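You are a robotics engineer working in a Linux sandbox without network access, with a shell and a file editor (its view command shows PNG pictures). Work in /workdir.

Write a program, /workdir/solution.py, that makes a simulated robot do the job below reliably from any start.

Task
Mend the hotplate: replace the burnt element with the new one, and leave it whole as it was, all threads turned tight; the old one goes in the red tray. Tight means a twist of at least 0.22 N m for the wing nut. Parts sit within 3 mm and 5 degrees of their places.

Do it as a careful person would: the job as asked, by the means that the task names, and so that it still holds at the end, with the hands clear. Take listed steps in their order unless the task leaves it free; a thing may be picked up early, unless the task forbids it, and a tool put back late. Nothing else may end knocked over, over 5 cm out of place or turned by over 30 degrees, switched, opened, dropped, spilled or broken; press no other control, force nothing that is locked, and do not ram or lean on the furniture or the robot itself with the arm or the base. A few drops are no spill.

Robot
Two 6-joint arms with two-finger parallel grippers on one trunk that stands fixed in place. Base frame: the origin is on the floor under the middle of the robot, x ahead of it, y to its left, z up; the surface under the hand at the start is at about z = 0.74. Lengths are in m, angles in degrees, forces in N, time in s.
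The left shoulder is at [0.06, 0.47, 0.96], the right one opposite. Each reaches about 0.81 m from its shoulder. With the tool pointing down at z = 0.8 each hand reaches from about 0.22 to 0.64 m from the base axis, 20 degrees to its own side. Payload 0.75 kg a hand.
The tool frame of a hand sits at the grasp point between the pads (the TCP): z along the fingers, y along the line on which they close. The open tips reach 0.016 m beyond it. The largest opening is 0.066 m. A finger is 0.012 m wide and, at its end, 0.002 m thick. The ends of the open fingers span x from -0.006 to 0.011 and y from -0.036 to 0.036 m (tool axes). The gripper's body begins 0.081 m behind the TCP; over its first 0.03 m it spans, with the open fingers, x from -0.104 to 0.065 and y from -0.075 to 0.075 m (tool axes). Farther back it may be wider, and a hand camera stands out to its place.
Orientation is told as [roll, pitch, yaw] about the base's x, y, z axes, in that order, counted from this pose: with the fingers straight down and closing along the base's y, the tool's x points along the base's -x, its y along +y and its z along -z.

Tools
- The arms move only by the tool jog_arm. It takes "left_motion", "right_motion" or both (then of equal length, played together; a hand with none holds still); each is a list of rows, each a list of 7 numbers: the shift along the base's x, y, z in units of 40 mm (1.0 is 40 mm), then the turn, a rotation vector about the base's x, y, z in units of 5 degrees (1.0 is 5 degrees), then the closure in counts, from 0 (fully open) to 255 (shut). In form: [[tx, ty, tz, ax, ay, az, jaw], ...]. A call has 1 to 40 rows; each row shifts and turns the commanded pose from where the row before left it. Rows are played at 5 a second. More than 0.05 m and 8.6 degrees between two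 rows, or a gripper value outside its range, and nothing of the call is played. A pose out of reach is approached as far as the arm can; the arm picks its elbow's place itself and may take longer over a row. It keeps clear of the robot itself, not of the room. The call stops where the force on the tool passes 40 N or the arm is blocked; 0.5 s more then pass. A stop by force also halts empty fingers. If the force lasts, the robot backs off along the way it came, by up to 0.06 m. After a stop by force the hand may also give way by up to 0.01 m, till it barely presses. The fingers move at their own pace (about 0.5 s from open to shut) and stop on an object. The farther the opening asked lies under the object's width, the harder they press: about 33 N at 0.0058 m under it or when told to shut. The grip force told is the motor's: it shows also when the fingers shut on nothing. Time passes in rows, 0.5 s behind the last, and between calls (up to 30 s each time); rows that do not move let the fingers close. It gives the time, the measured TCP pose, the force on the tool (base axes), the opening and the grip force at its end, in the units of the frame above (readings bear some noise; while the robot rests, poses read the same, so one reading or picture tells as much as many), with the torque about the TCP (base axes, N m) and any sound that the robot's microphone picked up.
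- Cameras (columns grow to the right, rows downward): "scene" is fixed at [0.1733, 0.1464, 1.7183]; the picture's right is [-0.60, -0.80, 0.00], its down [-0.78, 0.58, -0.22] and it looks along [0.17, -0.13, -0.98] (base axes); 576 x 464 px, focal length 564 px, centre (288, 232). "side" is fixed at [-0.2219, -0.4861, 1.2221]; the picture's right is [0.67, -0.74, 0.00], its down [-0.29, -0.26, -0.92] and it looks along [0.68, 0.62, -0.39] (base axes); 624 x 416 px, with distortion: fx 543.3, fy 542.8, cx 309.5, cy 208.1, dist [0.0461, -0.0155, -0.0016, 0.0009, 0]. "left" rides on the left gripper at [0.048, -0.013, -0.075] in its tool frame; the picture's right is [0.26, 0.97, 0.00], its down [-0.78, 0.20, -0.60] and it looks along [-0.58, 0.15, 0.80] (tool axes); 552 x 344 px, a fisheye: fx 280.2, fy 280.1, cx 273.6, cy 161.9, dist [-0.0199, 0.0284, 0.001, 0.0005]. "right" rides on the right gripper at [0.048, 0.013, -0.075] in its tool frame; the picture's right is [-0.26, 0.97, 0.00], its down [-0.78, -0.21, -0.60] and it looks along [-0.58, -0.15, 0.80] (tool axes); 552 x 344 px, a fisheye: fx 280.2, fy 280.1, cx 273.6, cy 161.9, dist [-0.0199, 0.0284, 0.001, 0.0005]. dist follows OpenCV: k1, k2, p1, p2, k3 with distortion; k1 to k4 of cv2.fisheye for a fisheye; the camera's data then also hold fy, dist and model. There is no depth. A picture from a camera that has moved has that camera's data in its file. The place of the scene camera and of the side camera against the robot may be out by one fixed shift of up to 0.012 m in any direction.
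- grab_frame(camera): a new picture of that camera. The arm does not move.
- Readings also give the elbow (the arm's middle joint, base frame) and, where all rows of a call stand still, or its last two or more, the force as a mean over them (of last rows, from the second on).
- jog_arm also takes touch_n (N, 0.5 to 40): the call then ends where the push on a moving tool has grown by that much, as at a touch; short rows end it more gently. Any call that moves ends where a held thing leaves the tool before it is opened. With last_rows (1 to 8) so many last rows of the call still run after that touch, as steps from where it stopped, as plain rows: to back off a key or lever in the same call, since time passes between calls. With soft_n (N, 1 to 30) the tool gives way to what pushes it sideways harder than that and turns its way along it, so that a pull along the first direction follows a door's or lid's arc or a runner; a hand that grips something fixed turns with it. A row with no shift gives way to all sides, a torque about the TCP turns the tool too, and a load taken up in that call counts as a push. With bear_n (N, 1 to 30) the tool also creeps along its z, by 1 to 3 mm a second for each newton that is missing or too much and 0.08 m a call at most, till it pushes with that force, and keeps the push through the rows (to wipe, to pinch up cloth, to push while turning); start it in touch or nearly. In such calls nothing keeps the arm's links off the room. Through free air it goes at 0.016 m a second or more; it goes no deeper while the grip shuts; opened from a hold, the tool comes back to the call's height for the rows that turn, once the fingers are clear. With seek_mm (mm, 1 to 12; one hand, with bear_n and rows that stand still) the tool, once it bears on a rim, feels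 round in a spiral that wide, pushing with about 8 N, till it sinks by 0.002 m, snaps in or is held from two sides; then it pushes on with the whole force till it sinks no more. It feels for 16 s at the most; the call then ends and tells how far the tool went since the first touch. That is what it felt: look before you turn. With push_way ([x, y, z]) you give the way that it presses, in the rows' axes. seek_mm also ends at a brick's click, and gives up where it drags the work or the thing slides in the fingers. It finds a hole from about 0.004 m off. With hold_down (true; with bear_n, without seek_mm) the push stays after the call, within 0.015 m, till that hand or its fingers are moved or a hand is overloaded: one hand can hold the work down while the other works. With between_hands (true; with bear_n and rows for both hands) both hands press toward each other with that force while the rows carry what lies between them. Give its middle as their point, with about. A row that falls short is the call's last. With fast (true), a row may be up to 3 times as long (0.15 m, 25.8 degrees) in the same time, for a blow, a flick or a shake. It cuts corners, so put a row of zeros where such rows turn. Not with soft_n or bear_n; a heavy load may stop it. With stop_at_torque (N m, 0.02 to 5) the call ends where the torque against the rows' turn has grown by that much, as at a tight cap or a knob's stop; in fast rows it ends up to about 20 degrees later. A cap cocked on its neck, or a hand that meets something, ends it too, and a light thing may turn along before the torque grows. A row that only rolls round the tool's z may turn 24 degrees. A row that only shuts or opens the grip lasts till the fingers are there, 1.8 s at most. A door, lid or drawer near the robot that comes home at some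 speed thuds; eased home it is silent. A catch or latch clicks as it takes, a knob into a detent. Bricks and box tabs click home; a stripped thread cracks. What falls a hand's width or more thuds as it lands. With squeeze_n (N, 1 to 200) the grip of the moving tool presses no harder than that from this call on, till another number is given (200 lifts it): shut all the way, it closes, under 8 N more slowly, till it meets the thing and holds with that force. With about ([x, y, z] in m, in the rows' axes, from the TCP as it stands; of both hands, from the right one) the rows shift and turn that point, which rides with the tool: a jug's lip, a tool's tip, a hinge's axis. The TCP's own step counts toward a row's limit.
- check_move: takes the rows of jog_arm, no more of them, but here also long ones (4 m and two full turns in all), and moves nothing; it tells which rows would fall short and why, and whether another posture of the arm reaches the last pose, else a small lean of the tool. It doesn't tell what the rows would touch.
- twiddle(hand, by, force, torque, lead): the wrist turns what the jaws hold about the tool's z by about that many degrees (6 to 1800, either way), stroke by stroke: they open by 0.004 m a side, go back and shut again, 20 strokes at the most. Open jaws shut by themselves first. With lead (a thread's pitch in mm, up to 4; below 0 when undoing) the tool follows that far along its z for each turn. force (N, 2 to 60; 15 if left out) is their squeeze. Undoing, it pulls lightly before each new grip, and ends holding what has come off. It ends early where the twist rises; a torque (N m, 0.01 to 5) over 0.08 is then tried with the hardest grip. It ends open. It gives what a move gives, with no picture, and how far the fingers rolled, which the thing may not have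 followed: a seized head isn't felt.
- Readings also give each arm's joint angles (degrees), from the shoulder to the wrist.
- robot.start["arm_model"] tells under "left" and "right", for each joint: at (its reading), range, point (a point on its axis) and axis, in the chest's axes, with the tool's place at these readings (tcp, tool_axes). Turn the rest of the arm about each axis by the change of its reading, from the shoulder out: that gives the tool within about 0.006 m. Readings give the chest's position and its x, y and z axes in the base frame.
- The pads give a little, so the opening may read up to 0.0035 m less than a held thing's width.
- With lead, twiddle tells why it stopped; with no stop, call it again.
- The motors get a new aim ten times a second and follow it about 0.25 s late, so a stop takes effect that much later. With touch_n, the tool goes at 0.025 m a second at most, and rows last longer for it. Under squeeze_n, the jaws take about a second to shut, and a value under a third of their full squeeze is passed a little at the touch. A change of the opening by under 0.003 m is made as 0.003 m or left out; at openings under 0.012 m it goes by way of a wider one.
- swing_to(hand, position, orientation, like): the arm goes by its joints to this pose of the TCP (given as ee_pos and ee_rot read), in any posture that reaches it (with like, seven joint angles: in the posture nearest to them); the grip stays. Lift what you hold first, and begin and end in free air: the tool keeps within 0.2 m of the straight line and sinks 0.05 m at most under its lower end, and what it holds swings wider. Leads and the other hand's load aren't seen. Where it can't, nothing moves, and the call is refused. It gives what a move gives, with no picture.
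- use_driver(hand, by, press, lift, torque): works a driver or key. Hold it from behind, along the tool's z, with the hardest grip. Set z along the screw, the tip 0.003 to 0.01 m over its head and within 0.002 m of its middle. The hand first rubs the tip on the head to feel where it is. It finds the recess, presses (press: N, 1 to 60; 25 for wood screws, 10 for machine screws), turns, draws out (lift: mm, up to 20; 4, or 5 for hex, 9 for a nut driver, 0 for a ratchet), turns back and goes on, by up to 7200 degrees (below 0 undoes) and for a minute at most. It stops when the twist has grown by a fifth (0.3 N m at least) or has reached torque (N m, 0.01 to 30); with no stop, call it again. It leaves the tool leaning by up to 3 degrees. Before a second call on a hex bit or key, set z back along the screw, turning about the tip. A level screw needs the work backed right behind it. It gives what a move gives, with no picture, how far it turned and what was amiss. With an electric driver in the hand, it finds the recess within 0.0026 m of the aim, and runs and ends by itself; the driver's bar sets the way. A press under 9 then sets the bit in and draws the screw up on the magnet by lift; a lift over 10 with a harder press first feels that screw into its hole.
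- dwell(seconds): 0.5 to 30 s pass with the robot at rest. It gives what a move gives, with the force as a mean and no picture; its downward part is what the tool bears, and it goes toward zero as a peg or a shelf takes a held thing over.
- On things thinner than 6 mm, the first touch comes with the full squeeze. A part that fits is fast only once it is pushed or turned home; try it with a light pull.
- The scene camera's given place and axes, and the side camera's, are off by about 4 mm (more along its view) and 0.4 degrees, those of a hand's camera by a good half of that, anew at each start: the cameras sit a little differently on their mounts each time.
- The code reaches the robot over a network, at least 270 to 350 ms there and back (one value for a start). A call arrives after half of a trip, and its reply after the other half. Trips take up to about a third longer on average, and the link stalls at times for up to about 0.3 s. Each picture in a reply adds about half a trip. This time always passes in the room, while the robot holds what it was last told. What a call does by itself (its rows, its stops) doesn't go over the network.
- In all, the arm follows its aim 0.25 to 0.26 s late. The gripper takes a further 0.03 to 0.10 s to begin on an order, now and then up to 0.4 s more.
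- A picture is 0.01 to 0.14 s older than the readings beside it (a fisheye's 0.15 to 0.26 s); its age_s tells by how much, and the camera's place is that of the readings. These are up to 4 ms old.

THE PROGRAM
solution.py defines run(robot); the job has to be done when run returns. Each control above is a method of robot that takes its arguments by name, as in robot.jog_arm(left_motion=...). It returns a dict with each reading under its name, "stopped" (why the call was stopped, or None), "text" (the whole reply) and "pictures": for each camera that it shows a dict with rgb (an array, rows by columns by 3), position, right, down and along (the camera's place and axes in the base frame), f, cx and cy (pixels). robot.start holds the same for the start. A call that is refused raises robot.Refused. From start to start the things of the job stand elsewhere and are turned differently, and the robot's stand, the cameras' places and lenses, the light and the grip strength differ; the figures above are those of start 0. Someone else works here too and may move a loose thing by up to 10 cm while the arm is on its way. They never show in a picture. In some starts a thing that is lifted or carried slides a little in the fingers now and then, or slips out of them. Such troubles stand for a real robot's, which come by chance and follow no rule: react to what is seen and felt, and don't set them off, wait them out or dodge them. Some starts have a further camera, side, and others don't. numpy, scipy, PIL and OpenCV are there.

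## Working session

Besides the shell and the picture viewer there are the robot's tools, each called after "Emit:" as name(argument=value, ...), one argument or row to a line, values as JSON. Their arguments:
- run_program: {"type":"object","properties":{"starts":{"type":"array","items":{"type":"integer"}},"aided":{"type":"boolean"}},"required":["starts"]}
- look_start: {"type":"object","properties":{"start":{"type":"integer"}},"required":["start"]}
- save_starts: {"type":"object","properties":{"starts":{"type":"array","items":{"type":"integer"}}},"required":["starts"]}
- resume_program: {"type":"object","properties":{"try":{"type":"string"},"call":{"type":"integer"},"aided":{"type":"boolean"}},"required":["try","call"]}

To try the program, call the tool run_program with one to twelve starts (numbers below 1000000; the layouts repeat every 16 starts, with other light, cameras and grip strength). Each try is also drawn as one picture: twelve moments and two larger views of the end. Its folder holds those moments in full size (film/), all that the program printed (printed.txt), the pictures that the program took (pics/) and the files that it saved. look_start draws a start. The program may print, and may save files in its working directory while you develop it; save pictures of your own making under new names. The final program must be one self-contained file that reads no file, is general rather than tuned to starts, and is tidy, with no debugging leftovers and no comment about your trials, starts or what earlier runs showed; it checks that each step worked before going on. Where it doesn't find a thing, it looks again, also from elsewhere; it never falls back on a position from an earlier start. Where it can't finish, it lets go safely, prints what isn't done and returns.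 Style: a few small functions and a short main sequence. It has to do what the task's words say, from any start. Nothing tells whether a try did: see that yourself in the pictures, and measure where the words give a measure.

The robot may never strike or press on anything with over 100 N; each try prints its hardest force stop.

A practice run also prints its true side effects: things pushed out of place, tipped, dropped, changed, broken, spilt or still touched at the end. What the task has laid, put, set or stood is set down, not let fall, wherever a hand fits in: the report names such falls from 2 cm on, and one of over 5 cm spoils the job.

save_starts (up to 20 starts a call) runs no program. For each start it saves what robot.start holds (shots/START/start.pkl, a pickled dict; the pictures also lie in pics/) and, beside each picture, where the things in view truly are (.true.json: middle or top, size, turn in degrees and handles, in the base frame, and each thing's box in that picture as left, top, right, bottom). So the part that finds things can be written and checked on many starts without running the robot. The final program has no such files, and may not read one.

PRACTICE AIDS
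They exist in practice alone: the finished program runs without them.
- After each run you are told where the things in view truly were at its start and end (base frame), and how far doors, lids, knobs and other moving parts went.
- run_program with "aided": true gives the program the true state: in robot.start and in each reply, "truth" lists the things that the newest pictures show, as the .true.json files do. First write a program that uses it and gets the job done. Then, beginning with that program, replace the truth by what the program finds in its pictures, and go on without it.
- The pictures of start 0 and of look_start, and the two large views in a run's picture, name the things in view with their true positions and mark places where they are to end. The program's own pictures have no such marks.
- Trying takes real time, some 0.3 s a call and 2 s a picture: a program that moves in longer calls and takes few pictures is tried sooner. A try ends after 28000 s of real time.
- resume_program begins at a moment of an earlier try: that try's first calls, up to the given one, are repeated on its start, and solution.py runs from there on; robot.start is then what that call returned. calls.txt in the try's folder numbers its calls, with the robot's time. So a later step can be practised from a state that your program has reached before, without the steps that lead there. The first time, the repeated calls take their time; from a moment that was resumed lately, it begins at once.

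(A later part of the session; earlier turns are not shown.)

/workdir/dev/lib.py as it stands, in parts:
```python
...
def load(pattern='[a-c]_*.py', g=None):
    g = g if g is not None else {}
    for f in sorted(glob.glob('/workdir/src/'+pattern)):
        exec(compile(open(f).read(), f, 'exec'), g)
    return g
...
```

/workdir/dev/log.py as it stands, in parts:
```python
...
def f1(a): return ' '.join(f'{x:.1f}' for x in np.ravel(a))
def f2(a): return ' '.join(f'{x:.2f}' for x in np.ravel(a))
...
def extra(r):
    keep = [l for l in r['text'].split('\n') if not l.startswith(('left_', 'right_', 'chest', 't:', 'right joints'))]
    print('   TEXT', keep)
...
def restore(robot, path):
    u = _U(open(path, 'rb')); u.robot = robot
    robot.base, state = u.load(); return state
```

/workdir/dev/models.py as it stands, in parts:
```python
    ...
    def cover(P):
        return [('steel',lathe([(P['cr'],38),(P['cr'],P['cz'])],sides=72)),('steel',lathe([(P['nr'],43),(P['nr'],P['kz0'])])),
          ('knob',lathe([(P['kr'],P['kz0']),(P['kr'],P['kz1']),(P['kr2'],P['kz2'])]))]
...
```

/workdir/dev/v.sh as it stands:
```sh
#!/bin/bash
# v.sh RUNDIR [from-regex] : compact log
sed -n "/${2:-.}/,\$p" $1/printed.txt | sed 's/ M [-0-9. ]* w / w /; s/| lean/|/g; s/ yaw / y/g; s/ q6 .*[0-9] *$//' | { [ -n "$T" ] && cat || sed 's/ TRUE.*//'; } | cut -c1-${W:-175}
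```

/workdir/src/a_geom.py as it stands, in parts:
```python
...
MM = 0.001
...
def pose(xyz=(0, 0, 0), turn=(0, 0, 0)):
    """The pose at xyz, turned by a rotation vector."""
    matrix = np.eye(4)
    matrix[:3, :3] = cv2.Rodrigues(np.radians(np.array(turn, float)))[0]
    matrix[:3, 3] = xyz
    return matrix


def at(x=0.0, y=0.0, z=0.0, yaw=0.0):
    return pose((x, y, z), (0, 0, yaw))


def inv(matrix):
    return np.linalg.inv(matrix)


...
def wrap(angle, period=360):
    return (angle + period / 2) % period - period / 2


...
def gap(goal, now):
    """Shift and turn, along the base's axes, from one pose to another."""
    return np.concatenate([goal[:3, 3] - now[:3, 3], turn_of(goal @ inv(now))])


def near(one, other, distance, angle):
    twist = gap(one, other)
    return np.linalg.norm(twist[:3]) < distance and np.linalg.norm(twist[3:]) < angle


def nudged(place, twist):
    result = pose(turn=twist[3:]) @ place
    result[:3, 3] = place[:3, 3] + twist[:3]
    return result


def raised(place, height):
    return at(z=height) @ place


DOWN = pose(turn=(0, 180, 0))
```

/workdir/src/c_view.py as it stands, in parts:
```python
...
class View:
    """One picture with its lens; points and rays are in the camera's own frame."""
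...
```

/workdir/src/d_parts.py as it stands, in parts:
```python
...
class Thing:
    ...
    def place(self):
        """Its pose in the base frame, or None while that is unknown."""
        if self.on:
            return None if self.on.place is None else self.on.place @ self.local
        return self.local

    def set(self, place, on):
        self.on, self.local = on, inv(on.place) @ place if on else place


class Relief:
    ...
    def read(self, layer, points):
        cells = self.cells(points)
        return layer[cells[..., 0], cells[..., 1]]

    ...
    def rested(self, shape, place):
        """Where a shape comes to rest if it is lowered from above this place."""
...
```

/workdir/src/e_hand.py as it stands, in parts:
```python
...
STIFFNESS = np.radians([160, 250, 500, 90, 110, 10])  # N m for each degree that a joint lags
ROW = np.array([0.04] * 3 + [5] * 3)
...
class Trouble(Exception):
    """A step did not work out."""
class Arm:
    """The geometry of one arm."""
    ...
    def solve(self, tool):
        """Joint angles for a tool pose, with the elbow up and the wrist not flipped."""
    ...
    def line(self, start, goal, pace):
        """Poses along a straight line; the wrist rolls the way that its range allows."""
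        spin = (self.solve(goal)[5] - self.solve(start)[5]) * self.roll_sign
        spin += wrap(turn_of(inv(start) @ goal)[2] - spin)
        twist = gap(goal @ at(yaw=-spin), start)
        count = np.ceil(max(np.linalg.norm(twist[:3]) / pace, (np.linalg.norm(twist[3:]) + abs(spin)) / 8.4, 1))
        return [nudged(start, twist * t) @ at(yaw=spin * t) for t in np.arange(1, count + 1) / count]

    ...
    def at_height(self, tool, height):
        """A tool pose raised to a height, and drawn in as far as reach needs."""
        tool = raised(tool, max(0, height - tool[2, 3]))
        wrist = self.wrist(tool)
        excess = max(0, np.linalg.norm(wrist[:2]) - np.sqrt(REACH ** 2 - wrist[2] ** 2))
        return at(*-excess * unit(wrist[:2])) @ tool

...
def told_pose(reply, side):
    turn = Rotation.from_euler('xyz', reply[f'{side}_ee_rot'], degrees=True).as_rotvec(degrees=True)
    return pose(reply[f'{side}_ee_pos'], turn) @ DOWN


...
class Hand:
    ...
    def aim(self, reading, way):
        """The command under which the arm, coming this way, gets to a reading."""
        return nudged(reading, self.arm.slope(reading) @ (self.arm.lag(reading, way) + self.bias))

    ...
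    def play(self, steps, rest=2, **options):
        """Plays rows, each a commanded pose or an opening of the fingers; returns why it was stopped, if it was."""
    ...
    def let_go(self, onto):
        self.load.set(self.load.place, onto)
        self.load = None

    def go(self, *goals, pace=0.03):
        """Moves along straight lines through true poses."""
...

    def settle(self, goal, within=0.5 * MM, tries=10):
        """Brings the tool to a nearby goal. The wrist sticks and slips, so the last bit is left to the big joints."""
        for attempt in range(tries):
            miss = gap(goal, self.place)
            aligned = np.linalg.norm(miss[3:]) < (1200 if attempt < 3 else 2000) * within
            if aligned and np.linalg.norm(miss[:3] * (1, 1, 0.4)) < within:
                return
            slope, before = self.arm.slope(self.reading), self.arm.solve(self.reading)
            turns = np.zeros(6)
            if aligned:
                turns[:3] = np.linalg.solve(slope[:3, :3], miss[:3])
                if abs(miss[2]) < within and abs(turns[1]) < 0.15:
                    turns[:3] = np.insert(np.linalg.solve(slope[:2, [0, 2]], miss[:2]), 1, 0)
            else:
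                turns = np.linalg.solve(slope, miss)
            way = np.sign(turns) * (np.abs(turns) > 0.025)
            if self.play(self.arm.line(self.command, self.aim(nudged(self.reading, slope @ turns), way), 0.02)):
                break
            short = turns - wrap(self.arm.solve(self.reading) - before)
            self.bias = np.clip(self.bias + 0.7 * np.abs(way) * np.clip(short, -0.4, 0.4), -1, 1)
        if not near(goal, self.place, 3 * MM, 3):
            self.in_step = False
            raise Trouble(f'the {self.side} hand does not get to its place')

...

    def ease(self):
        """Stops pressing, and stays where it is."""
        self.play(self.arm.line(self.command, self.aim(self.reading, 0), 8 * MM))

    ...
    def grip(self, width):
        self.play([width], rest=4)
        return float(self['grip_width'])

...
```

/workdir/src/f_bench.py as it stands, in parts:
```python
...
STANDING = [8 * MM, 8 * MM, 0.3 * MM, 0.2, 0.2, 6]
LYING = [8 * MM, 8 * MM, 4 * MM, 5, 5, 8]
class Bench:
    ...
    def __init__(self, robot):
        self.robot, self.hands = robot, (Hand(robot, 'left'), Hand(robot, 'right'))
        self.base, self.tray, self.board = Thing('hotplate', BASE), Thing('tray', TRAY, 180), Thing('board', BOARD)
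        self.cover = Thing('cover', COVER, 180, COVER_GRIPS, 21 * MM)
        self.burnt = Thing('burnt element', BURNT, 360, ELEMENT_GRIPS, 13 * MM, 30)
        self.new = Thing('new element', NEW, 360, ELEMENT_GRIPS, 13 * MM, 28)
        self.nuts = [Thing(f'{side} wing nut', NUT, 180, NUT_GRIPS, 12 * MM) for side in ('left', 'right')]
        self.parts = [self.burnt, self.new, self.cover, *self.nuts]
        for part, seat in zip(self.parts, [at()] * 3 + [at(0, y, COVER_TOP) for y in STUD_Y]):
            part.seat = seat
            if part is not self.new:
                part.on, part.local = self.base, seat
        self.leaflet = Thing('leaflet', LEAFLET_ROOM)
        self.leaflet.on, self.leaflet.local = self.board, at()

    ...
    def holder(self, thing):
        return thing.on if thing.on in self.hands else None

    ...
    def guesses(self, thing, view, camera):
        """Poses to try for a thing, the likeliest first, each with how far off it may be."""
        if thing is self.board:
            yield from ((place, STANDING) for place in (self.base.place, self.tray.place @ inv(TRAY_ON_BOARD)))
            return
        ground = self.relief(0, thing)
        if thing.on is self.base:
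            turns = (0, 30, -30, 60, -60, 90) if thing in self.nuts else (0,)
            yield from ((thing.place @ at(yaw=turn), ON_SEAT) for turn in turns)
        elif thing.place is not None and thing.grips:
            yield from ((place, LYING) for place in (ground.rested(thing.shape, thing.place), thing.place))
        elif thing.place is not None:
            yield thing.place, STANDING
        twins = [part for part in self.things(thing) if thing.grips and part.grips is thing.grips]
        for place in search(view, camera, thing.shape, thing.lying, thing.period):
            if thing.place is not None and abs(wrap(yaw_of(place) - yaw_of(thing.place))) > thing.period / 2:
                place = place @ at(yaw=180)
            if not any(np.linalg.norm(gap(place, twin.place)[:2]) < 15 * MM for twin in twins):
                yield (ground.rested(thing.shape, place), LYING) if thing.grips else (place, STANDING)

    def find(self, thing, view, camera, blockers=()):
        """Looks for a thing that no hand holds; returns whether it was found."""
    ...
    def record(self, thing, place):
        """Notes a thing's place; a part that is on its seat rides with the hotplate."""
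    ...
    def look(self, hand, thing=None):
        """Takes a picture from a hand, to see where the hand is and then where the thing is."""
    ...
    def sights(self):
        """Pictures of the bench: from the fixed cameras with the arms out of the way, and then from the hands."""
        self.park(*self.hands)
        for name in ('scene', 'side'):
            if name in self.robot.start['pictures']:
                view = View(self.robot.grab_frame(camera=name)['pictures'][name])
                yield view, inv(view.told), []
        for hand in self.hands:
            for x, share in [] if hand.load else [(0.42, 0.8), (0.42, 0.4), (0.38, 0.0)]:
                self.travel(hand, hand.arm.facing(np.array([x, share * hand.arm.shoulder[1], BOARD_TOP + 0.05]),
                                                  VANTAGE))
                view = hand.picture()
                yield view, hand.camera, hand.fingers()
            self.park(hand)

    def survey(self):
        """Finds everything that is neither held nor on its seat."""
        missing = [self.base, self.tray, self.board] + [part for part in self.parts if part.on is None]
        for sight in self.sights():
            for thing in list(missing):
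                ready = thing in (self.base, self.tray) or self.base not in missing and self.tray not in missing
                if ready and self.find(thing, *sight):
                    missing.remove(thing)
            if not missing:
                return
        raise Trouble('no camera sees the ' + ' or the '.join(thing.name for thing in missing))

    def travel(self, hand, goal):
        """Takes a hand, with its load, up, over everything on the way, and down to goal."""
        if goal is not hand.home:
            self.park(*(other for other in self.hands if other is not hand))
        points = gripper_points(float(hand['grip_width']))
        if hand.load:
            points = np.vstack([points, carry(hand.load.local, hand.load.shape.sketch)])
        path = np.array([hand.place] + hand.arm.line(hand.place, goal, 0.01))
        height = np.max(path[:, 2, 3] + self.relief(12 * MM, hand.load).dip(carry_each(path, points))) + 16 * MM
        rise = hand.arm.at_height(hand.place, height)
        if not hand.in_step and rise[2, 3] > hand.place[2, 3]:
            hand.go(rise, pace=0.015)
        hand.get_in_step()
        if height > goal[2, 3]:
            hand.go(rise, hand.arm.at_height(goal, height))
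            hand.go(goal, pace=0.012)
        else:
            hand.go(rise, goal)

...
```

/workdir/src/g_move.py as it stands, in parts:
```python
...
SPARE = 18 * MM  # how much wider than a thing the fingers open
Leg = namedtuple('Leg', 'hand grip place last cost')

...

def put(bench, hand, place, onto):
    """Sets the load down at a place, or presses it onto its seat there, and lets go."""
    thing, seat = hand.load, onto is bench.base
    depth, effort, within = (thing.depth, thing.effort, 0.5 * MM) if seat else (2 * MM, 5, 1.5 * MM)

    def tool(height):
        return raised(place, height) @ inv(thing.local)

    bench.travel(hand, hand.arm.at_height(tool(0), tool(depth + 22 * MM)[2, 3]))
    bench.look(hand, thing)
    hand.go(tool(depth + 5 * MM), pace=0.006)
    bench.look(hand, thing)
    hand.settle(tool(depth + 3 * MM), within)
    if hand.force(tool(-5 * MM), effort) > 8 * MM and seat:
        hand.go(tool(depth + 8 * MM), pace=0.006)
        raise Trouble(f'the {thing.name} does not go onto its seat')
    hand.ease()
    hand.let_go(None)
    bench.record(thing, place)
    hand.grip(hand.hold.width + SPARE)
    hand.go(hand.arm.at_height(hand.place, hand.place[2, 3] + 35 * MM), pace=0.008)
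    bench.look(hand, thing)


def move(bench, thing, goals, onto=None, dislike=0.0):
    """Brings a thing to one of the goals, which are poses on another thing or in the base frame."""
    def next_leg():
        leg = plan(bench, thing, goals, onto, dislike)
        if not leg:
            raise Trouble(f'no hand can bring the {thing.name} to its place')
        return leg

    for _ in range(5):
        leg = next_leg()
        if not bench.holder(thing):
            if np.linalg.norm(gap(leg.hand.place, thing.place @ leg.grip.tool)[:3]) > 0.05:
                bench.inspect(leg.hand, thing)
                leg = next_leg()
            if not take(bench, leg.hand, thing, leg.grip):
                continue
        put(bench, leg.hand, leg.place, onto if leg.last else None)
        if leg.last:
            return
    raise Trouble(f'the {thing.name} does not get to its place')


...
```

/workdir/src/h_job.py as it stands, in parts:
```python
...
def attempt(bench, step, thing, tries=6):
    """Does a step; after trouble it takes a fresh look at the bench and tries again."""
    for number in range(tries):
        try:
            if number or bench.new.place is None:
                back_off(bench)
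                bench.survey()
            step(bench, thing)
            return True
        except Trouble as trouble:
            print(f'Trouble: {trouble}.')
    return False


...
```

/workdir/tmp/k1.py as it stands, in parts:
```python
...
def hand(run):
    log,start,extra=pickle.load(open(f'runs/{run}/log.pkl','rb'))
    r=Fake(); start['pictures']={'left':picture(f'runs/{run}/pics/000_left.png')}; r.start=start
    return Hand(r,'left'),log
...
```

```bash
cd /workdir && W=160 dev/v.sh runs/014_start0 | grep -v "go miss" | awk '/^Trouble/{t++} t<2' | head -120
```

```text
== checkpoint 3 at call 313
== take_out burnt element  real 554s cpu 1s
  plan burnt element left w37 cost 7.7 from (-102.5 0.0 50.0 | -0.0 0.0 y0.0) to (-49.1 -153.2 32.3 | -4.8 0.1 y179.2) last False 0.4s
  plan burnt element left w37 cost 7.7 from (-102.5 0.0 50.0 | -0.0 0.0 y0.0) to (-49.1 -153.2 32.3 | -4.8 0.1 y179.2) last False 0.3s
     #316 loc left hotplate 0.91/326/n1 d -1.1 -0.3 -0.4 -0.1 0.3 0.2
     #316 find burnt element True 0.81/103/n1 d 0.2 0.2 -0.7 -0.2 0.3 0.3 at (0.2 0.2 -0.7 | 0.3 0.2 y0.3) on hotplate
  plan burnt element left w37 cost 7.8 from (-102.1 -0.2 49.8 | 0.3 0.2 y0.3) to (-49.1 -153.2 32.3 | -4.8 0.1 y179.2) last False 0.3s
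     #319 loc left hotplate 0.90/311/n1 d 0.0 0.4 -0.1 0.1 -0.0 -0.1
     #319 find burnt element True 0.75/114/n1 d -0.0 -0.1 -0.4 0.4 -0.1 -0.4 at (0.1 0.1 -1.1 | 0.2 -0.2 y-0.1) on hotplate
     #321 loc left hotplate 0.92/290/n1 d 0.3 -0.1 -0.3 0.1 -0.0 0.1
     #321 find burnt element True 0.65/108/n10 d -0.2 0.0 0.0 0.0 0.1 0.0 at (-0.0 0.1 -1.0 | 0.3 -0.3 y-0.0) on hotplate
[584.7 #325] settled 4 miss 0.4 0.1 0.9 -0.4 0.6 1.0 (-102.7 -0.2 48.5 | -0.4 -0.6 y-1.0) F 3.3 -2.7 0.3 w 55.0
[586.7 #326] gripped (-102.8 -0.2 48.5 | -0.5 -0.7 y-1.0) F 2.5 -1.2 2.7 w 37.4
[599.8 #335] forced 9 left -1.8 (-101.4 -2.0 63.2 | -1.0 -0.4 y-1.0) F 0.0 0.2 -7.7 w 37.4
     #337 loc left hotplate 0.93/285/n1 d -0.2 -0.1 -0.1 0.1 0.0 -0.0
     #337 held burnt element True 0.84/636/n1 off -0.7 0.1 -0.7 0.7 0.5 -0.8 at (1.5 -1.4 24.0 | -0.2 -0.1 y-0.3)
     #340 loc left hotplate 0.92/26/n2 d 0.0 0.0 0.0 0.0 0.0 0.0
     #340 held burnt element True 0.59/635/n12 off -0.7 0.0 -0.8 0.9 0.9 -0.8 at (-145.9 -153.3 -4.1 | -5.0 -0.2 y179.0)
     #342 loc left hotplate 0.74/23/n2 d 0.0 0.0 0.0 0.0 0.0 0.0
     #342 held burnt element True 0.73/635/n1 off -0.7 0.0 -0.9 0.8 0.8 -0.8 at (-146.2 -153.6 -21.2 | -4.8 -0.0 y179.0)
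[616.4 #343] settled 1 miss 0.3 -0.3 -1.4 -0.7 -0.2 0.3 (-48.5 -152.8 37.8 | -3.8 0.2 y178.1) F -3.9 5.1 -3.1 w 37.4
[621.9 #346] forced 3 left 3.3 (-48.1 -153.3 29.8 | -4.1 0.7 y178.3) F -3.0 4.8 11.9 w 37.4
     #350 loc left hotplate 1.00/23/n2 d 0.0 0.0 0.0 0.0 0.0 -0.0
     #350 find burnt element True 0.74/719/n1 d 2.5 -0.9 -2.7 0.1 -0.9 -0.2 at (-144.5 -152.8 -28.8 | -5.7 0.0 y179.0) on None
  plan burnt element right w37 cost 2.3 from (-47.5 -154.6 31.1 | -5.7 0.0 y179.0) to (-94.8 -366.8 36.1 | 4.7 -0.0 y-0.5) last True 0.0s
     calibrated right True 0.8 1.7 0.1 -0.0 0.1 -0.1
     #354 loc right hotplate 0.95/247/n1 d -6.4 18.9 1.8 0.4 -2.9 1.0
     #354 loc right hotplate 0.96/300/n1 d -0.8 -0.1 -0.2 -0.0 -0.1 -0.1
     #356 loc right tray 0.46/137/n2 d 0.0 0.0 0.0 0.0 0.0 0.0
     #356 find burnt element True 0.77/733/n1 d -1.5 0.9 1.1 -1.4 0.1 -0.8 at (-146.0 -151.9 -27.8 | -5.6 1.5 y178.3) on None
  plan burnt element right w37 cost 2.1 from (-48.9 -153.6 32.0 | -5.6 1.5 y178.3) to (-94.8 -366.8 36.1 | 4.7 -0.0 y-0.5) last True 0.0s
     #359 loc right hotplate 0.87/109/n1 d 0.1 -2.6 -0.3 -0.1 0.1 0.2
     #359 find burnt element True 0.76/742/n1 d 0.3 0.1 -0.6 1.0 -0.5 0.4 at (-145.7 -151.8 -28.4 | -6.1 0.5 y178.6) on None
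     #361 loc right hotplate 0.49/86/n2 d 0.0 0.0 0.0 0.0 0.0 -0.0
     #361 find burnt element True 0.68/697/n12 d -0.6 -0.3 0.0 -0.0 0.0 0.1 at (-146.3 -152.1 -28.3 | -6.0 0.5 y178.6) on None
[659.0 #362] settled 1 miss 0.5 0.3 -0.2 0.5 -0.2 0.2 (-50.1 -154.3 32.4 | -5.8 1.1 y178.5) F -7.2 -14.2 1.7 w 55.0
[661.0 #363] gripped (-49.6 -153.2 32.2 | -5.8 1.1 y178.5) F -7.8 -15.1 2.2 w 37.4
     #365 loc right hotplate 0.42/71/n2 d 0.0 0.0 0.0 -0.0 -0.0 -0.0
     #365 held burnt element True 0.72/596/n1 off -1.8 0.1 0.4 0.6 -0.0 -0.2 at (-146.7 -151.2 -17.1 | -5.8 0.9 y178.5)
     #368 loc right tray 0.95/210/n1 d -1.5 2.9 0.1 0.4 0.4 -0.6
     #368 held burnt element True 0.91/595/n1 off -1.8 0.0 0.5 0.4 -0.2 -0.3 at (1.4 -364.9 1.3 | 5.1 -0.8 y-1.1)
     #370 loc right tray 0.93/159/n1 d 0.0 0.1 0.1 -0.0 0.0 -0.1
     #370 held burnt element True 0.87/594/n1 off -1.8 0.0 0.6 0.4 -0.2 -0.2 at (2.2 -367.6 -16.4 | 5.0 0.1 y-0.7)
[674.7 #370] settled 0 miss 0.7 -0.4 -1.4 0.1 -0.3 0.1 (-97.2 -366.4 43.2 | 5.2 -0.3 y-0.9) F 0.1 0.3 3.6 w 37.4
[679.6 #373] forced 3 left 5.4 (-95.3 -366.0 37.2 | 4.7 -0.5 y-0.8) F -0.7 -1.5 9.4 w 37.4
     #377 loc right tray 0.97/229/n1 d 0.1 -0.7 -0.1 0.0 -0.1 0.0
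     #377 find burnt element True 0.86/772/n1 d 0.8 0.8 0.2 -0.2 0.4 -0.0 at (4.1 -366.9 -22.0 | 5.1 0.2 y-0.5) on None
== checkpoint 4 at call 377
== put_in new element  real 672s cpu 13s
  plan new element left w37 cost 1.7 from (-88.8 -232.2 35.8 | -0.3 -0.2 y9.2) to (-102.5 0.0 50.0 | -0.0 0.0 y0.0) last True 0.0s
     #381 loc left hotplate 0.99/127/n1 d -1.4 -0.5 0.0 -0.2 0.2 -0.2
     #381 find new element True 0.85/740/n1 d 2.2 2.9 -3.1 0.6 0.4 0.4 at (14.8 -212.6 -16.8 | 0.2 -0.8 y9.7) on None
  plan new element left w37 cost 2.0 from (-86.1 -230.5 33.3 | 0.2 -0.8 y9.7) to (-102.5 0.0 50.0 | -0.0 0.0 y0.0) last True 0.0s
     #384 loc left tray 0.34/58/n2 d 0.0 0.0 0.0 -0.0 0.0 -0.0
     #384 find new element True 0.87/773/n1 d -0.9 -0.5 1.1 -0.9 -0.2 -0.0 at (13.9 -213.1 -15.7 | 0.0 0.2 y9.6) on None
     #386 loc left tray 0.00/0/n2 d 0.0 0.0 0.0 0.0 -0.0 -0.0
     #386 find new element True 0.86/737/n1 d 0.2 0.2 -0.2 0.0 0.1 -0.0 at (14.0 -212.9 -15.9 | 0.1 0.2 y9.6) on None
[715.5 #393] settled 7 miss 0.2 0.2 0.1 0.1 0.7 0.3 (-87.1 -230.1 34.2 | -0.6 0.2 y9.3) F -8.5 14.2 0.1 w 55.0
[717.5 #394] gripped (-87.0 -230.3 35.2 | -0.6 0.1 y9.3) F -0.6 2.2 0.2 w 37.4
     #396 loc left tray 0.00/0/n2 d 0.0 0.0 0.0 0.0 -0.0 -0.0
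     #396 held new element True 0.88/634/n1 off 0.2 0.1 0.5 -0.1 0.6 -0.4 at (14.3 -213.5 -0.8 | 0.1 0.1 y9.8)
     #399 loc left hotplate 0.93/275/n1 d 0.3 0.5 0.1 0.1 -0.1 0.0
     #399 held new element True 0.88/618/n1 off 0.0 -0.0 0.8 -0.1 0.6 -0.5 at (2.7 -0.9 39.8 | -0.6 0.4 y0.2)
     #401 loc left hotplate 0.91/270/n1 d 0.4 0.0 -0.1 0.0 -0.1 -0.0
     #401 held new element True 0.88/614/n1 off -0.0 -0.0 0.7 -0.1 0.7 -0.5 at (2.4 -1.0 22.9 | -0.5 0.4 y0.2)
[735.8 #406] settled 5 miss 0.2 -0.2 -0.1 -0.1 -0.3 -0.3 (-102.8 0.2 66.7 | -0.4 0.0 y-0.2) F -0.5 1.6 -2.4 w 37.4
[761.6 #424] forced 18 left -0.9 (-101.3 -0.3 44.8 | -0.8 0.4 y-0.3) F -0.8 2.4 37.1 w 37.4
     #428 loc left hotplate 0.89/311/n1 d -0.1 0.3 0.2 0.1 0.0 -0.0
     #428 find new element True 0.60/311/n10 d -0.5 0.7 1.9 0.4 -0.3 0.6 at (-0.5 0.7 1.9 | -0.3 -0.4 y0.6) on hotplate
== checkpoint 5 at call 428
== discard burnt element  real 749s cpu 17s
== checkpoint 6 at call 428
== put_in cover  real 749s cpu 17s
  plan cover left w27 cost 0.1 from (-43.7 267.1 29.1 | 0.2 0.1 y-1.0) to (-0.0 0.0 69.0 | -0.0 0.0 y0.0) last True 0.0s
     #431 find cover True 1.00/316/n1 d -1.6 0.3 -0.5 0.1 0.7 0.3 at (-45.5 267.3 -40.5 | 0.9 0.1 y-0.7) on None
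  plan cover left w27 cost 0.1 from (-44.4 267.4 28.5 | 0.9 0.1 y-0.7) to (-0.0 0.0 69.0 | -0.0 0.0 y0.0) last True 0.0s
     #434 find cover True 0.95/237/n1 d 0.6 -0.8 0.4 0.0 -0.4 -0.1 at (-45.0 266.5 -40.0 | 0.5 0.1 y-0.8) on None
     #436 find cover True 0.86/233/n1 d -0.3 -0.1 0.1 0.0 0.0 -0.0 at (-45.2 266.4 -39.9 | 0.5 0.0 y-0.8) on None
[787.8 #439] settled 3 miss -0.4 0.3 0.0 0.3 -0.1 -0.0 (-44.2 266.1 29.0 | 0.6 0.3 y-0.8) F 4.8 -0.3 0.2 w 45.1
[789.8 #440] gripped (-44.4 266.3 29.0 | 0.6 0.2 y-0.7) F 5.4 -0.1 3.5 w 27.2
     #442 held cover True 0.81/217/n1 off -0.0 0.0 -0.2 -0.1 -1.0 0.2 at (-48.2 266.5 -29.3 | 0.6 0.1 y-0.7)
     #444 held cover True 0.84/215/n1 off 0.1 0.0 3.9 -0.1 -1.0 0.7 at (-2.3 1.9 35.4 | 0.5 -0.2 y-0.1)
     #446 held cover True 0.83/215/n1 off 0.1 0.0 3.8 -0.0 -1.0 0.6 at (-1.6 1.4 24.2 | 0.5 -0.1 y0.1)
[801.5 #448] settled 2 miss 0.1 -0.1 0.3 -0.0 -0.3 -0.1 (0.2 0.0 96.5 | 1.3 -0.0 y0.7) F -6.8 5.7 -4.2 w 27.2
[806.6 #451] forced 3 left 27.5 (1.7 -1.1 95.3 | 0.7 0.5 y0.7) F 1.8 -0.8 16.5 w 27.2
Trouble: the cover does not go onto its seat.
     #456 find hotplate False 0.19/199/n10 d  at  on None
     #456 find tray True 0.73/150/n1 d -0.1 -1.7 0.1 0.1 -0.0 -1.4 at (-24.7 -369.1 0.1 | -0.1 -0.1 y-1.9) on None
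     #458 find hotplate True 0.95/37/n10 d -0.9 1.1 0.0 0.0 0.0 -1.2 at (389.5 191.4 752.1 | 0.0 -0.0 y-0.6) on None
     #458 find board True 0.83/127/n1 d -3.3 2.3 -0.0 0.2 0.0 0.4 at (-0.5 -2.6 -0.0 | 0.0 -0.1 y0.8) on None
     #458 find burnt element True 0.81/610/n1 d -0.3 -1.1 -0.4 -0.6 0.2 0.3 at (12.2 -368.8 -22.4 | 5.3 1.0 y0.9) on None
     #458 find left wing nut False 0.29/133/n12 d  at  on None
     #458 find right wing nut False 0.26/133/n12 d  at  on None
     #460 find left wing nut False 0.00/0/n12 d  at  on None
     #460 find right wing nut False 0.00/0/n12 d  at  on None
```

```bash
cd /workdir && T=1 W=220 dev/v.sh runs/014_start0 "== put_in cover" | grep "held\|forced\|Trouble\|settled" | head -9; python3 - <<'EOF'
import pickle
log,st,_=pickle.load(open('/workdir/runs/014_start0/log.pkl','rb'))
for n in range(443,454):
    name,kw,r=log[n-314]
    print(n,name,[(t['name'],t.get('centre'),t['yaw'],t.get('tilt')) for t in r.get('truth',[]) if t['name'] in('plate cover','hotplate')], r.get('left_contact_force'))
print(log[446-314][2]['truth'][0])
EOF
ls runs/014_start0/pics | head -50 | tr '\n' ' '
```

```text
[787.8 #439] settled 3 miss -0.4 0.3 0.0 0.3 -0.1 -0.0 (-44.2 266.1 29.0 | 0.6 0.3 y-0.8) F 4.8 -0.3 0.2 w 45.1
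     #442 held cover True 0.81/217/n1 off -0.0 0.0 -0.2 -0.1 -1.0 0.2 at (-48.2 266.5 -29.3 | 0.6 0.1 y-0.7) TRUE [([0.346, 0.447, 0.78], -91.0, 0)]
     #444 held cover True 0.84/215/n1 off 0.1 0.0 3.9 -0.1 -1.0 0.7 at (-2.3 1.9 35.4 | 0.5 -0.2 y-0.1) TRUE [([0.39, 0.181, 0.844], -90.0, 1)]
     #446 held cover True 0.83/215/n1 off 0.1 0.0 3.8 -0.0 -1.0 0.6 at (-1.6 1.4 24.2 | 0.5 -0.1 y0.1) TRUE [([0.39, 0.181, 0.833], -90.0, 1)]
[801.5 #448] settled 2 miss 0.1 -0.1 0.3 -0.0 -0.3 -0.1 (0.2 0.0 96.5 | 1.3 -0.0 y0.7) F -6.8 5.7 -4.2 w 27.2
[806.6 #451] forced 3 left 27.5 (1.7 -1.1 95.3 | 0.7 0.5 y0.7) F 1.8 -0.8 16.5 w 27.2
Trouble: the cover does not go onto its seat.
Trouble: no camera sees the left wing nut or the right wing nut.
Trouble: no camera sees the left wing nut or the right wing nut.
443 jog_arm [('plate cover', [0.39, 0.181, 0.844], -90.0, 1), ('hotplate', [0.371, 0.18, 0.783], -90.0, 0)] [-8.2, 7.6, -2.3]
444 grab_frame [('plate cover', [0.39, 0.181, 0.844], -90.0, 1), ('hotplate', [0.371, 0.18, 0.783], -90.0, 0)] None
445 jog_arm [('plate cover', [0.39, 0.181, 0.833], -90.0, 1), ('hotplate', [0.371, 0.18, 0.783], -90.0, 0)] [1.8, -0.3, 0.8]
446 grab_frame [('plate cover', [0.39, 0.181, 0.833], -90.0, 1), ('hotplate', [0.371, 0.18, 0.783], -90.0, 0)] None
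447 jog_arm [('plate cover', [0.39, 0.181, 0.832], -90.0, 1), ('hotplate', [0.371, 0.18, 0.783], -90.0, 0)] [-5.6, 4.5, 0.8]
448 jog_arm [('plate cover', [0.391, 0.18, 0.833], -90.0, 1), ('hotplate', [0.371, 0.18, 0.783], -90.0, 0)] [-6.8, 5.7, -4.2]
449 jog_arm [('plate cover', [0.393, 0.178, 0.832], -90.0, 0), ('hotplate', [0.371, 0.18, 0.783], -90.0, 0)] [2.5, -1.7, 8.9]
450 jog_arm [('plate cover', [0.393, 0.178, 0.832], -90.0, 0), ('hotplate', [0.371, 0.18, 0.783], -90.0, 0)] [0.2, 1.1, 11.3]
451 jog_arm [('plate cover', [0.393, 0.178, 0.832], -90.0, 0), ('hotplate', [0.371, 0.18, 0.783], -90.0, 0)] [1.8, -0.8, 16.5]
452 jog_arm [('plate cover', [0.391, 0.18, 0.834], -90.0, 1), ('hotplate', [0.371, 0.18, 0.783], -90.0, 0)] [0.1, 1.5, -8.4]
453 jog_arm [('plate cover', [0.391, 0.181, 0.858], -90.0, 2), ('hotplate', [0.371, 0.18, 0.783], -90.0, 0)] [0.1, 0.0, -9.0]
{'name': 'new element', 'centre': [0.36, 0.18, 0.788], 'size': [0.103, 0.164, 0.036], 'yaw': -90.0, 'tilt': 0, 'foot_top_z': [0.77, 0.806]}
361_left.json 361_left.png 364_left.json 364_left.png 367_left.json 367_left.png 369_left.json 369_left.png 386_left.json 386_left.png 389_left.json 389_left.png 392_left.json 392_left.png 400_left.json 400_left.png 404_right.json 404_right.png 406_right.json 406_right.png 410_right.json 410_right.png 412_right.json 412_right.png 416_right.json 416_right.png 419_right.json 419_right.png 421_right.json 421_right.png 429_right.json 429_right.png 433_left.json 433_left.png 436_left.json 436_left.png 438_left.json 438_left.png 449_left.json 449_left.png 452_left.json 452_left.png 454_left.json 454_left.png 482_left.json 482_left.png 485_left.json 485_left.png 488_left.json 488_left.png 
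```

```bash
cd /workdir && cat > dev/joints.py <<'EOF'
import sys,pickle; sys.path.insert(0,'/workdir/dev')
from lib import *
import numpy as np
g=load('*.py'); exec(open('/workdir/dev/log.py').read(),g); globals().update(g)
run,a,b=sys.argv[1],int(sys.argv[2]),int(sys.argv[3]); ck=sys.argv[4] if len(sys.argv)>4 else None
log,st,_=pickle.load(open(f'{run}/log.pkl','rb')); base=0
s0=pickle.load(open(f'/workdir/shots/{int(run.split("start")[1])%16}/start.pkl','rb'))
cmd={s:None for s in('left','right')}; arms={s:Arm(s0,s) for s in cmd}
if ck:
    class R: pass
    r=R(); bench,_=restore(r,ck); base=r.base; cmd={h.side:h.command for h in bench.hands}
prev=None
for n,(name,kw,r) in enumerate(log,base+1):
    if name=='swing_to': side=kw['hand']; cmd[side]=pose(kw['position'],Rotation.from_euler('xyz',kw['orientation'],degrees=True).as_rotvec(degrees=True))@DOWN
    elif name=='jog_arm':
        side='left' if 'left_motion' in kw else 'right'
        if cmd[side] is None: continue
        for row in kw[side+'_motion']: cmd[side]=nudged(cmd[side],np.array(row[:6])*ROW)
    else: continue
    rd=told_pose(r,side)
    if a<=n<=b:
        qc,qm=arms[side].solve(cmd[side]),arms[side].solve(rd)
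        print(n,side[0],'pos',f1(rd[:3,3]*1000),'| dq',f2(qm-prev) if prev is not None else '','| lag',f2(qc-qm),'| F',f1(r[side+'_contact_force']))
        prev=qm
    if r['stopped']: cmd[side]=rd
EOF
python3 dev/joints.py runs/014_start0 443 452 runs/012_start0/ck_3.pkl; echo;  python3 dev/joints.py runs/014_start0 400 425 runs/012_start0/ck_3.pkl; echo; python3 dev/joints.py runs/014_start0 325 336 runs/012_start0/ck_3.pkl
```

```text
443 l pos 389.9 186.7 864.9 | dq  | lag 0.21 -0.51 -0.99 -0.00 0.49 0.08 | F -8.2 7.6 -2.3
445 l pos 390.7 185.8 854.1 | dq 0.05 1.14 0.43 0.03 -1.66 0.19 | lag 0.09 -0.42 -0.07 -0.23 -0.21 0.35 | F 1.8 -0.3 0.8
447 l pos 390.5 186.2 852.6 | dq -0.02 0.24 -0.07 -0.01 0.12 -0.03 | lag 0.09 -0.27 -0.81 0.08 0.03 -0.01 | F -5.6 4.5 0.8
448 l pos 391.6 185.0 853.4 | dq 0.03 0.02 -0.22 0.01 -0.08 0.04 | lag 0.09 -1.18 -0.84 0.01 0.15 -0.03 | F -6.8 5.7 -4.2
449 l pos 393.1 183.9 852.2 | dq -0.01 0.01 0.23 0.06 -0.94 -0.08 | lag 0.10 -0.14 -0.03 -0.27 -0.06 0.25 | F 2.5 -1.7 8.9
450 l pos 393.1 183.9 852.2 | dq 0.03 -0.04 0.07 -0.07 -0.10 0.06 | lag 0.07 0.21 -0.00 -0.21 -0.13 0.19 | F 0.2 1.1 11.3
451 l pos 393.2 184.0 852.1 | dq -0.02 0.01 0.01 0.00 -0.02 0.08 | lag 0.09 0.70 0.15 -0.26 -0.13 0.11 | F 1.8 -0.8 16.5
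452 l pos 391.2 185.2 854.6 | dq 0.01 0.01 -0.53 -0.02 1.59 0.00 | lag 0.10 -2.68 -0.71 -0.28 0.16 0.21 | F 0.1 1.5 -8.4

400 l pos 291.3 186.4 828.0 | dq  | lag 0.09 0.03 -0.22 0.25 0.05 -0.25 | F 1.4 -0.1 3.3
402 l pos 290.9 186.1 825.3 | dq 0.08 0.35 0.12 0.03 -0.47 0.03 | lag 0.11 -0.09 -0.20 0.32 0.18 -0.35 | F 0.6 -0.2 2.9
403 l pos 289.3 187.4 823.6 | dq 0.03 0.26 0.02 0.03 0.37 -0.19 | lag 0.11 -0.07 -0.18 0.36 0.35 -0.22 | F 0.0 0.9 2.4
404 l pos 287.9 187.0 821.9 | dq 0.09 0.33 -0.10 0.29 0.15 0.09 | lag 0.07 -0.23 -0.76 -0.07 0.04 -0.18 | F -5.6 6.8 1.1
405 l pos 288.6 186.6 822.5 | dq -0.07 -0.01 -0.14 0.07 0.07 -0.11 | lag -0.14 -1.73 -0.76 0.15 0.12 0.03 | F 0.0 -0.7 -5.4
406 l pos 288.8 187.3 822.5 | dq -0.10 -0.06 0.10 0.01 -0.05 0.10 | lag -0.13 -0.92 -0.54 0.21 0.26 -0.18 | F -0.5 1.6 -2.4
407 l pos 289.7 186.6 820.3 | dq 0.01 0.24 0.16 -0.04 -0.82 0.01 | lag 0.04 -0.15 -0.15 -0.00 -0.03 -0.09 | F 1.1 -1.2 2.6
408 l pos 290.2 186.6 818.7 | dq -0.04 0.19 0.10 -0.00 -0.42 -0.06 | lag 0.08 -0.04 -0.17 0.00 0.01 -0.02 | F 1.8 -1.6 3.3
409 l pos 290.1 186.4 816.5 | dq 0.03 0.31 0.06 0.03 -0.37 -0.01 | lag 0.04 -0.09 -0.17 -0.03 0.12 -0.02 | F 1.0 -1.3 2.5
410 l pos 290.0 186.6 816.0 | dq 0.02 0.08 0.00 -0.08 0.00 0.07 | lag 0.03 0.08 -0.12 0.04 -0.25 -0.07 | F 0.7 1.6 5.7
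411 l pos 289.8 187.3 812.6 | dq -0.03 0.48 0.09 -0.02 -0.35 -0.05 | lag 0.05 -0.03 -0.11 0.04 0.01 -0.03 | F -0.1 -0.1 2.7
412 l pos 290.0 187.5 810.6 | dq -0.01 0.31 0.00 -0.06 -0.23 0.01 | lag 0.07 -0.16 -0.10 0.12 -0.34 -0.03 | F -0.2 0.3 2.2
413 l pos 289.9 187.3 808.0 | dq 0.03 0.37 0.06 0.03 -0.43 -0.02 | lag 0.04 -0.25 -0.11 0.08 -0.25 -0.00 | F 0.4 0.0 2.8
414 l pos 289.9 187.4 805.7 | dq 0.02 0.34 0.02 -0.05 -0.29 0.13 | lag 0.02 -0.24 -0.06 0.13 -0.40 -0.13 | F -0.9 2.1 3.3
415 l pos 290.3 187.1 805.2 | dq -0.00 0.07 0.01 -0.02 -0.22 0.01 | lag 0.02 0.03 -0.03 0.14 -0.56 -0.14 | F -0.4 1.4 9.8
416 l pos 290.6 186.8 804.8 | dq 0.01 0.05 0.03 -0.02 -0.21 0.02 | lag 0.01 0.35 0.04 0.14 -0.43 -0.15 | F 1.4 1.3 19.9
417 l pos 290.7 186.8 804.8 | dq -0.04 -0.03 0.05 0.09 -0.10 -0.11 | lag 0.06 0.76 0.09 0.04 -0.40 -0.04 | F -0.5 0.1 22.6
418 l pos 290.7 186.9 804.8 | dq -0.01 -0.01 0.02 0.00 -0.01 -0.01 | lag 0.06 1.18 0.19 0.01 -0.40 -0.04 | F -4.3 5.4 23.4
419 l pos 290.8 187.0 804.7 | dq 0.02 -0.02 0.05 -0.11 -0.10 0.10 | lag 0.04 1.63 0.25 0.10 -0.32 -0.12 | F -2.0 3.3 24.6
420 l pos 290.8 187.0 804.3 | dq 0.04 0.02 0.06 -0.10 -0.15 0.21 | lag -0.00 2.05 0.26 0.17 -0.18 -0.33 | F -2.8 4.4 27.6
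421 l pos 291.1 187.0 803.9 | dq -0.07 0.04 0.03 0.09 -0.15 -0.14 | lag 0.06 2.39 0.33 0.06 -0.11 -0.20 | F -1.8 2.9 29.5
422 l pos 291.1 187.2 802.3 | dq -0.02 0.21 0.08 0.02 -0.27 -0.15 | lag 0.09 2.60 0.32 0.03 0.09 -0.04 | F -3.6 5.6 28.6
423 l pos 290.8 187.1 801.3 | dq 0.03 0.19 -0.05 0.04 0.00 0.10 | lag 0.05 2.68 0.43 -0.02 -0.18 -0.14 | F -3.5 3.8 29.0
424 l pos 291.1 187.3 800.4 | dq -0.06 0.13 0.01 0.01 -0.14 -0.07 | lag 0.12 2.89 0.45 -0.04 -0.20 -0.05 | F -0.8 2.4 37.1
425 l pos 290.6 187.2 800.6 | dq 0.01 0.04 -0.11 0.13 0.28 -0.17 | lag -0.06 -1.03 -0.32 0.09 -0.08 0.09 | F -4.8 4.3 -2.5

325 l pos 289.3 187.2 804.1 | dq  | lag 0.11 -0.70 -0.21 -0.04 0.17 -0.13 | F 3.3 -2.7 0.3
326 l pos 289.2 187.2 804.0 | dq 0.09 0.01 -0.00 -0.19 0.00 0.22 | lag 0.03 -0.71 -0.21 0.15 0.17 -0.35 | F 2.5 -1.2 2.7
327 l pos 288.9 187.1 804.3 | dq 0.01 -0.02 -0.04 0.09 0.14 -0.35 | lag 0.07 -1.88 -0.64 -0.32 0.41 0.31 | F -0.6 -0.4 -6.2
328 l pos 288.9 187.1 804.7 | dq 0.18 0.00 -0.12 -0.47 0.23 0.51 | lag -0.12 -2.25 -0.64 0.17 0.24 -0.21 | F -1.5 0.4 -7.9
329 l pos 289.2 186.6 805.6 | dq 0.03 -0.12 -0.05 -0.03 0.02 0.06 | lag -0.15 -2.49 -0.72 0.22 0.31 -0.27 | F 0.6 -1.1 -8.2
330 l pos 289.1 186.5 807.5 | dq -0.10 -0.24 -0.08 0.28 0.36 -0.18 | lag -0.05 -2.56 -0.73 -0.05 0.10 -0.09 | F -0.9 1.0 -8.8
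331 l pos 289.2 186.4 810.0 | dq -0.05 -0.29 -0.16 0.08 0.51 -0.08 | lag 0.00 -2.51 -0.64 -0.12 -0.11 -0.02 | F -1.4 0.1 -8.8
332 l pos 289.3 186.6 810.9 | dq -0.06 -0.17 0.06 0.07 0.04 -0.11 | lag 0.06 -2.52 -0.75 -0.19 0.28 0.07 | F 1.5 -2.3 -9.1
333 l pos 289.2 186.4 812.6 | dq 0.03 -0.22 -0.07 -0.01 0.28 0.25 | lag 0.04 -2.62 -0.78 -0.17 0.16 -0.18 | F -0.2 -1.3 -10.6
334 l pos 289.1 186.4 813.8 | dq 0.06 -0.20 0.02 -0.12 0.12 0.05 | lag -0.02 -2.67 -0.87 -0.05 0.32 -0.23 | F -0.2 -1.5 -9.5
335 l pos 290.2 185.4 818.7 | dq 0.03 -0.73 -0.07 -0.15 0.24 0.07 | lag -0.05 -2.23 -0.88 0.12 0.28 -0.31 | F 0.0 0.2 -7.7
336 l pos 289.4 185.9 828.2 | dq 0.02 -1.22 -0.41 -0.05 1.91 -0.07 | lag 0.05 -2.22 -0.97 -0.13 0.69 -0.06 | F -0.6 1.5 -8.9
```

```bash
cd /workdir && python3 - <<'EOF'
import pickle
log,st,_=pickle.load(open('/workdir/runs/014_start0/log.pkl','rb'))
print(set(l for n,k,r in log for l in r['text'].split('\n') if not l.startswith(('left_','right_','chest','t:','right joints','left joints','picture')) ).__repr__()[:1500])
p='src/e_hand.py'; s=open(p).read()
old=s[s.index("    def settle(self"):s.index("    def ease(self")]
new='''    def turns_for(self, miss, wrist):
        """The turns of the joints that make up for a miss; without the wrist, for its shift alone."""
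        slope = self.arm.slope(self.reading)
        if wrist:
            return np.linalg.solve(slope, miss)
        return np.append(np.linalg.solve(slope[:3, :3], miss[:3]), np.zeros(3))

    def turn_joints(self, turns, way, push=0.0):
        """Turns the joints a little, and adds what it takes to push upward with so many newtons."""
        slope = self.arm.slope(self.reading)
        command = self.aim(nudged(self.reading, slope @ turns), way)
        command = nudged(command, slope @ (np.degrees(slope[2] * push) / STIFFNESS))
        return self.play(self.arm.line(self.command, command, 8 * MM))

    def settle(self, goal, within=0.5 * MM, tries=10):
        """Brings the tool to a nearby goal. The wrist sticks and slips, so the last bit is left to the big joints."""
        for attempt in range(tries):
            miss = gap(goal, self.place)
            aligned = np.linalg.norm(miss[3:]) < (1200 if attempt < 3 else 2000) * within
            if aligned and np.linalg.norm(miss[:3] * (1, 1, 0.4)) < within:
                return
            turns, before = self.turns_for(miss, not aligned), self.arm.solve(self.reading)
            if aligned and abs(miss[2]) < within and abs(turns[1]) < 0.15:
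                turns[:3] = np.insert(np.linalg.solve(self.arm.slope(self.reading)[:2, [0, 2]], miss[:2]), 1, 0)
            way = np.sign(turns) * (np.abs(turns) > 0.025)
            if self.turn_joints(turns, way):
                break
            short = turns - wrap(self.arm.solve(self.reading) - before)
            self.bias = np.clip(self.bias + 0.7 * np.abs(way) * np.clip(short, -0.4, 0.4), -1, 1)
        if not near(goal, self.place, 3 * MM, 3):
            self.in_step = False
            raise Trouble(f'the {self.side} hand does not get to its place')

    def force(self, goal, limit, wrist=True, step=3 * MM):
        """Pushes or pulls the tool straight up or down to goal, ever harder up to limit; returns what is left."""
        effort, left = 0.0, (goal - self.place)[2, 3]
        sign = np.sign(left)
        while left * sign > 0.5 * MM and effort < 1.5 * limit + 6 and -sign * self['contact_force'][2] < limit + 4:
            turns = self.turns_for(gap(raised(goal, sign * step - left), self.place), wrist)
            stopped = self.turn_joints(turns, np.clip(turns / 0.1, -1, 1), sign * effort)
            gone, left = sign * (left - (goal - self.place)[2, 3]), (goal - self.place)[2, 3]
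            effort = max(0.0, effort + 5 * (1 - gone / (0.6 * step)))
            if stopped:
                break
        return left * sign

'''
s=s.replace(old,new); open(p,'w').write(s)

p='src/g_move.py'; s=open(p).read()
old=s[s.index("def put(bench"):s.index("def move(")]
new='''def press_on(hand, seated):
    """Feels the load onto its pins or studs and presses it down till the tool is at seated."""
    thing = hand.load
    for x, y, yaw in FEELS:
        goal = at(x * MM, y * MM) @ seated @ at(yaw=yaw)
        hand.settle(raised(goal, thing.depth + 2.5 * MM))
        if hand.force(raised(goal, thing.depth - 4 * MM), 9, wrist=False, step=2 * MM) < 1.5 * MM:
            goal[:2, 3] = hand.place[:2, 3]
            if hand.force(raised(goal, -3 * MM), thing.effort) < 6 * MM:
                return
        hand.go(raised(goal, thing.depth + 6 * MM), pace=0.006)
    raise Trouble(f'the {thing.name} does not go onto its seat')


def put(bench, hand, place, onto):
    """Sets the load down at a place, or presses it onto its seat there, and lets go."""
    thing, seat = hand.load, onto is bench.base

    def tool(height=0.0):
        return raised(place, height) @ inv(thing.local)

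    bench.travel(hand, hand.arm.at_height(tool(), tool(seat * thing.depth + 24 * MM)[2, 3]))
    bench.look(hand, thing)
    hand.go(tool(seat * thing.depth + 7 * MM), pace=0.006)
    bench.look(hand, thing)
    if seat:
        press_on(hand, tool())
    else:
        hand.settle(tool(5 * MM), 1.5 * MM)
        hand.force(tool(-5 * MM), 5)
    hand.ease()
    hand.let_go(None)
    bench.record(thing, place)
    hand.grip(hand.hold.width + SPARE)
    hand.go(hand.arm.at_height(hand.place, hand.place[2, 3] + 35 * MM), pace=0.008)
    bench.look(hand, thing)


'''
s=s.replace(old,new)
s=s.replace("Leg = namedtuple","""FEELS = [(0, 0, 0), (0, 0, 0), (1.5, 1.5, 0), (-1.5, -1.5, 0), (1.5, -1.5, 0), (-1.5, 1.5, 0), (0, 0, 2), (0, 0, -2)]
Leg = namedtuple""")
open(p,'w').write(s)

p='src/d_parts.py'; s=open(p).read()
open(p,'w').write(s)
p='src/f_bench.py'; s=open(p).read()
s=s.replace("COVER_GRIPS, 21 * MM)","COVER_GRIPS, 24 * MM)").replace("NUT_GRIPS, 12 * MM)","NUT_GRIPS, 11.5 * MM)").replace("ELEMENT_GRIPS, 13 * MM","ELEMENT_GRIPS, 12.5 * MM")
s=s.replace("""        self.base, self.tray, self.board = Thing""","""        self.cameras = [name for name in ('scene', 'side') if name in robot.start['pictures']]
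        self.base, self.tray, self.board = Thing""")
old=s[s.index("        for name in ('scene', 'side'):\n            if name"):s.index("        for hand in self.hands:\n            for x, share")]
s=s.replace(old,'''        for name in self.cameras:
            view = View(self.robot.grab_frame(camera=name)['pictures'][name])
            yield view, inv(view.told), []
''')
old=s[s.index("    def survey(self"):s.index("    def travel(")]
s=s.replace(old,'''    def survey(self, wanted):
        """Finds the things on the bench anew, and looks on till it has the wanted one and all that is unknown."""
        missing = [self.base, self.tray, self.board]
        missing += [part for part in self.parts if part.on is None or part is wanted and not self.holder(part)]
        needed = [thing for thing in missing if thing in (self.base, wanted) or thing.place is None]
        for sight in self.sights():
            for thing in list(missing):
                ready = thing in (self.base, self.tray) or self.base not in missing and self.tray.place is not None
                if ready and self.find(thing, *sight):
                    missing.remove(thing)
            needed = [thing for thing in needed if thing in missing]
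            if not needed:
                return
        raise Trouble('no camera sees the ' + ' or the '.join(thing.name for thing in needed))

''')
s=s.replace("""            if not any(np.linalg.norm(gap(place, twin.place)[:2]) < 15 * MM for twin in twins):
                yield (ground.rested(thing.shape, place), LYING) if thing.grips else (place, STANDING)
""","""            if not thing.grips:
                yield place, STANDING
            elif (inv(self.board.place) @ place)[0, 3] < 0.16 and not any(
                    np.linalg.norm(gap(place, twin.place)[:2]) < 15 * MM for twin in twins):
                yield ground.rested(thing.shape, place), LYING
""")
open(p,'w').write(s)
p='src/h_job.py'; s=open(p).read()
s=s.replace("bench.survey()","bench.survey(thing)"); open(p,'w').write(s)
EOF
cat > /tmp/r.py <<'EOF'
RESUME='/workdir/runs/014_start0/ck_6.pkl'
_r=restore
def restore(robot,p):
    b,n=_r(robot,p); b.cameras=['scene','side']; b.cover.depth=.024
    for x in b.nuts: x.depth=.0115
    return b,n
EOF
python3 dev/build.py dev/log.py dev/trace.py /tmp/r.py
```

```text
{'taken'}
```

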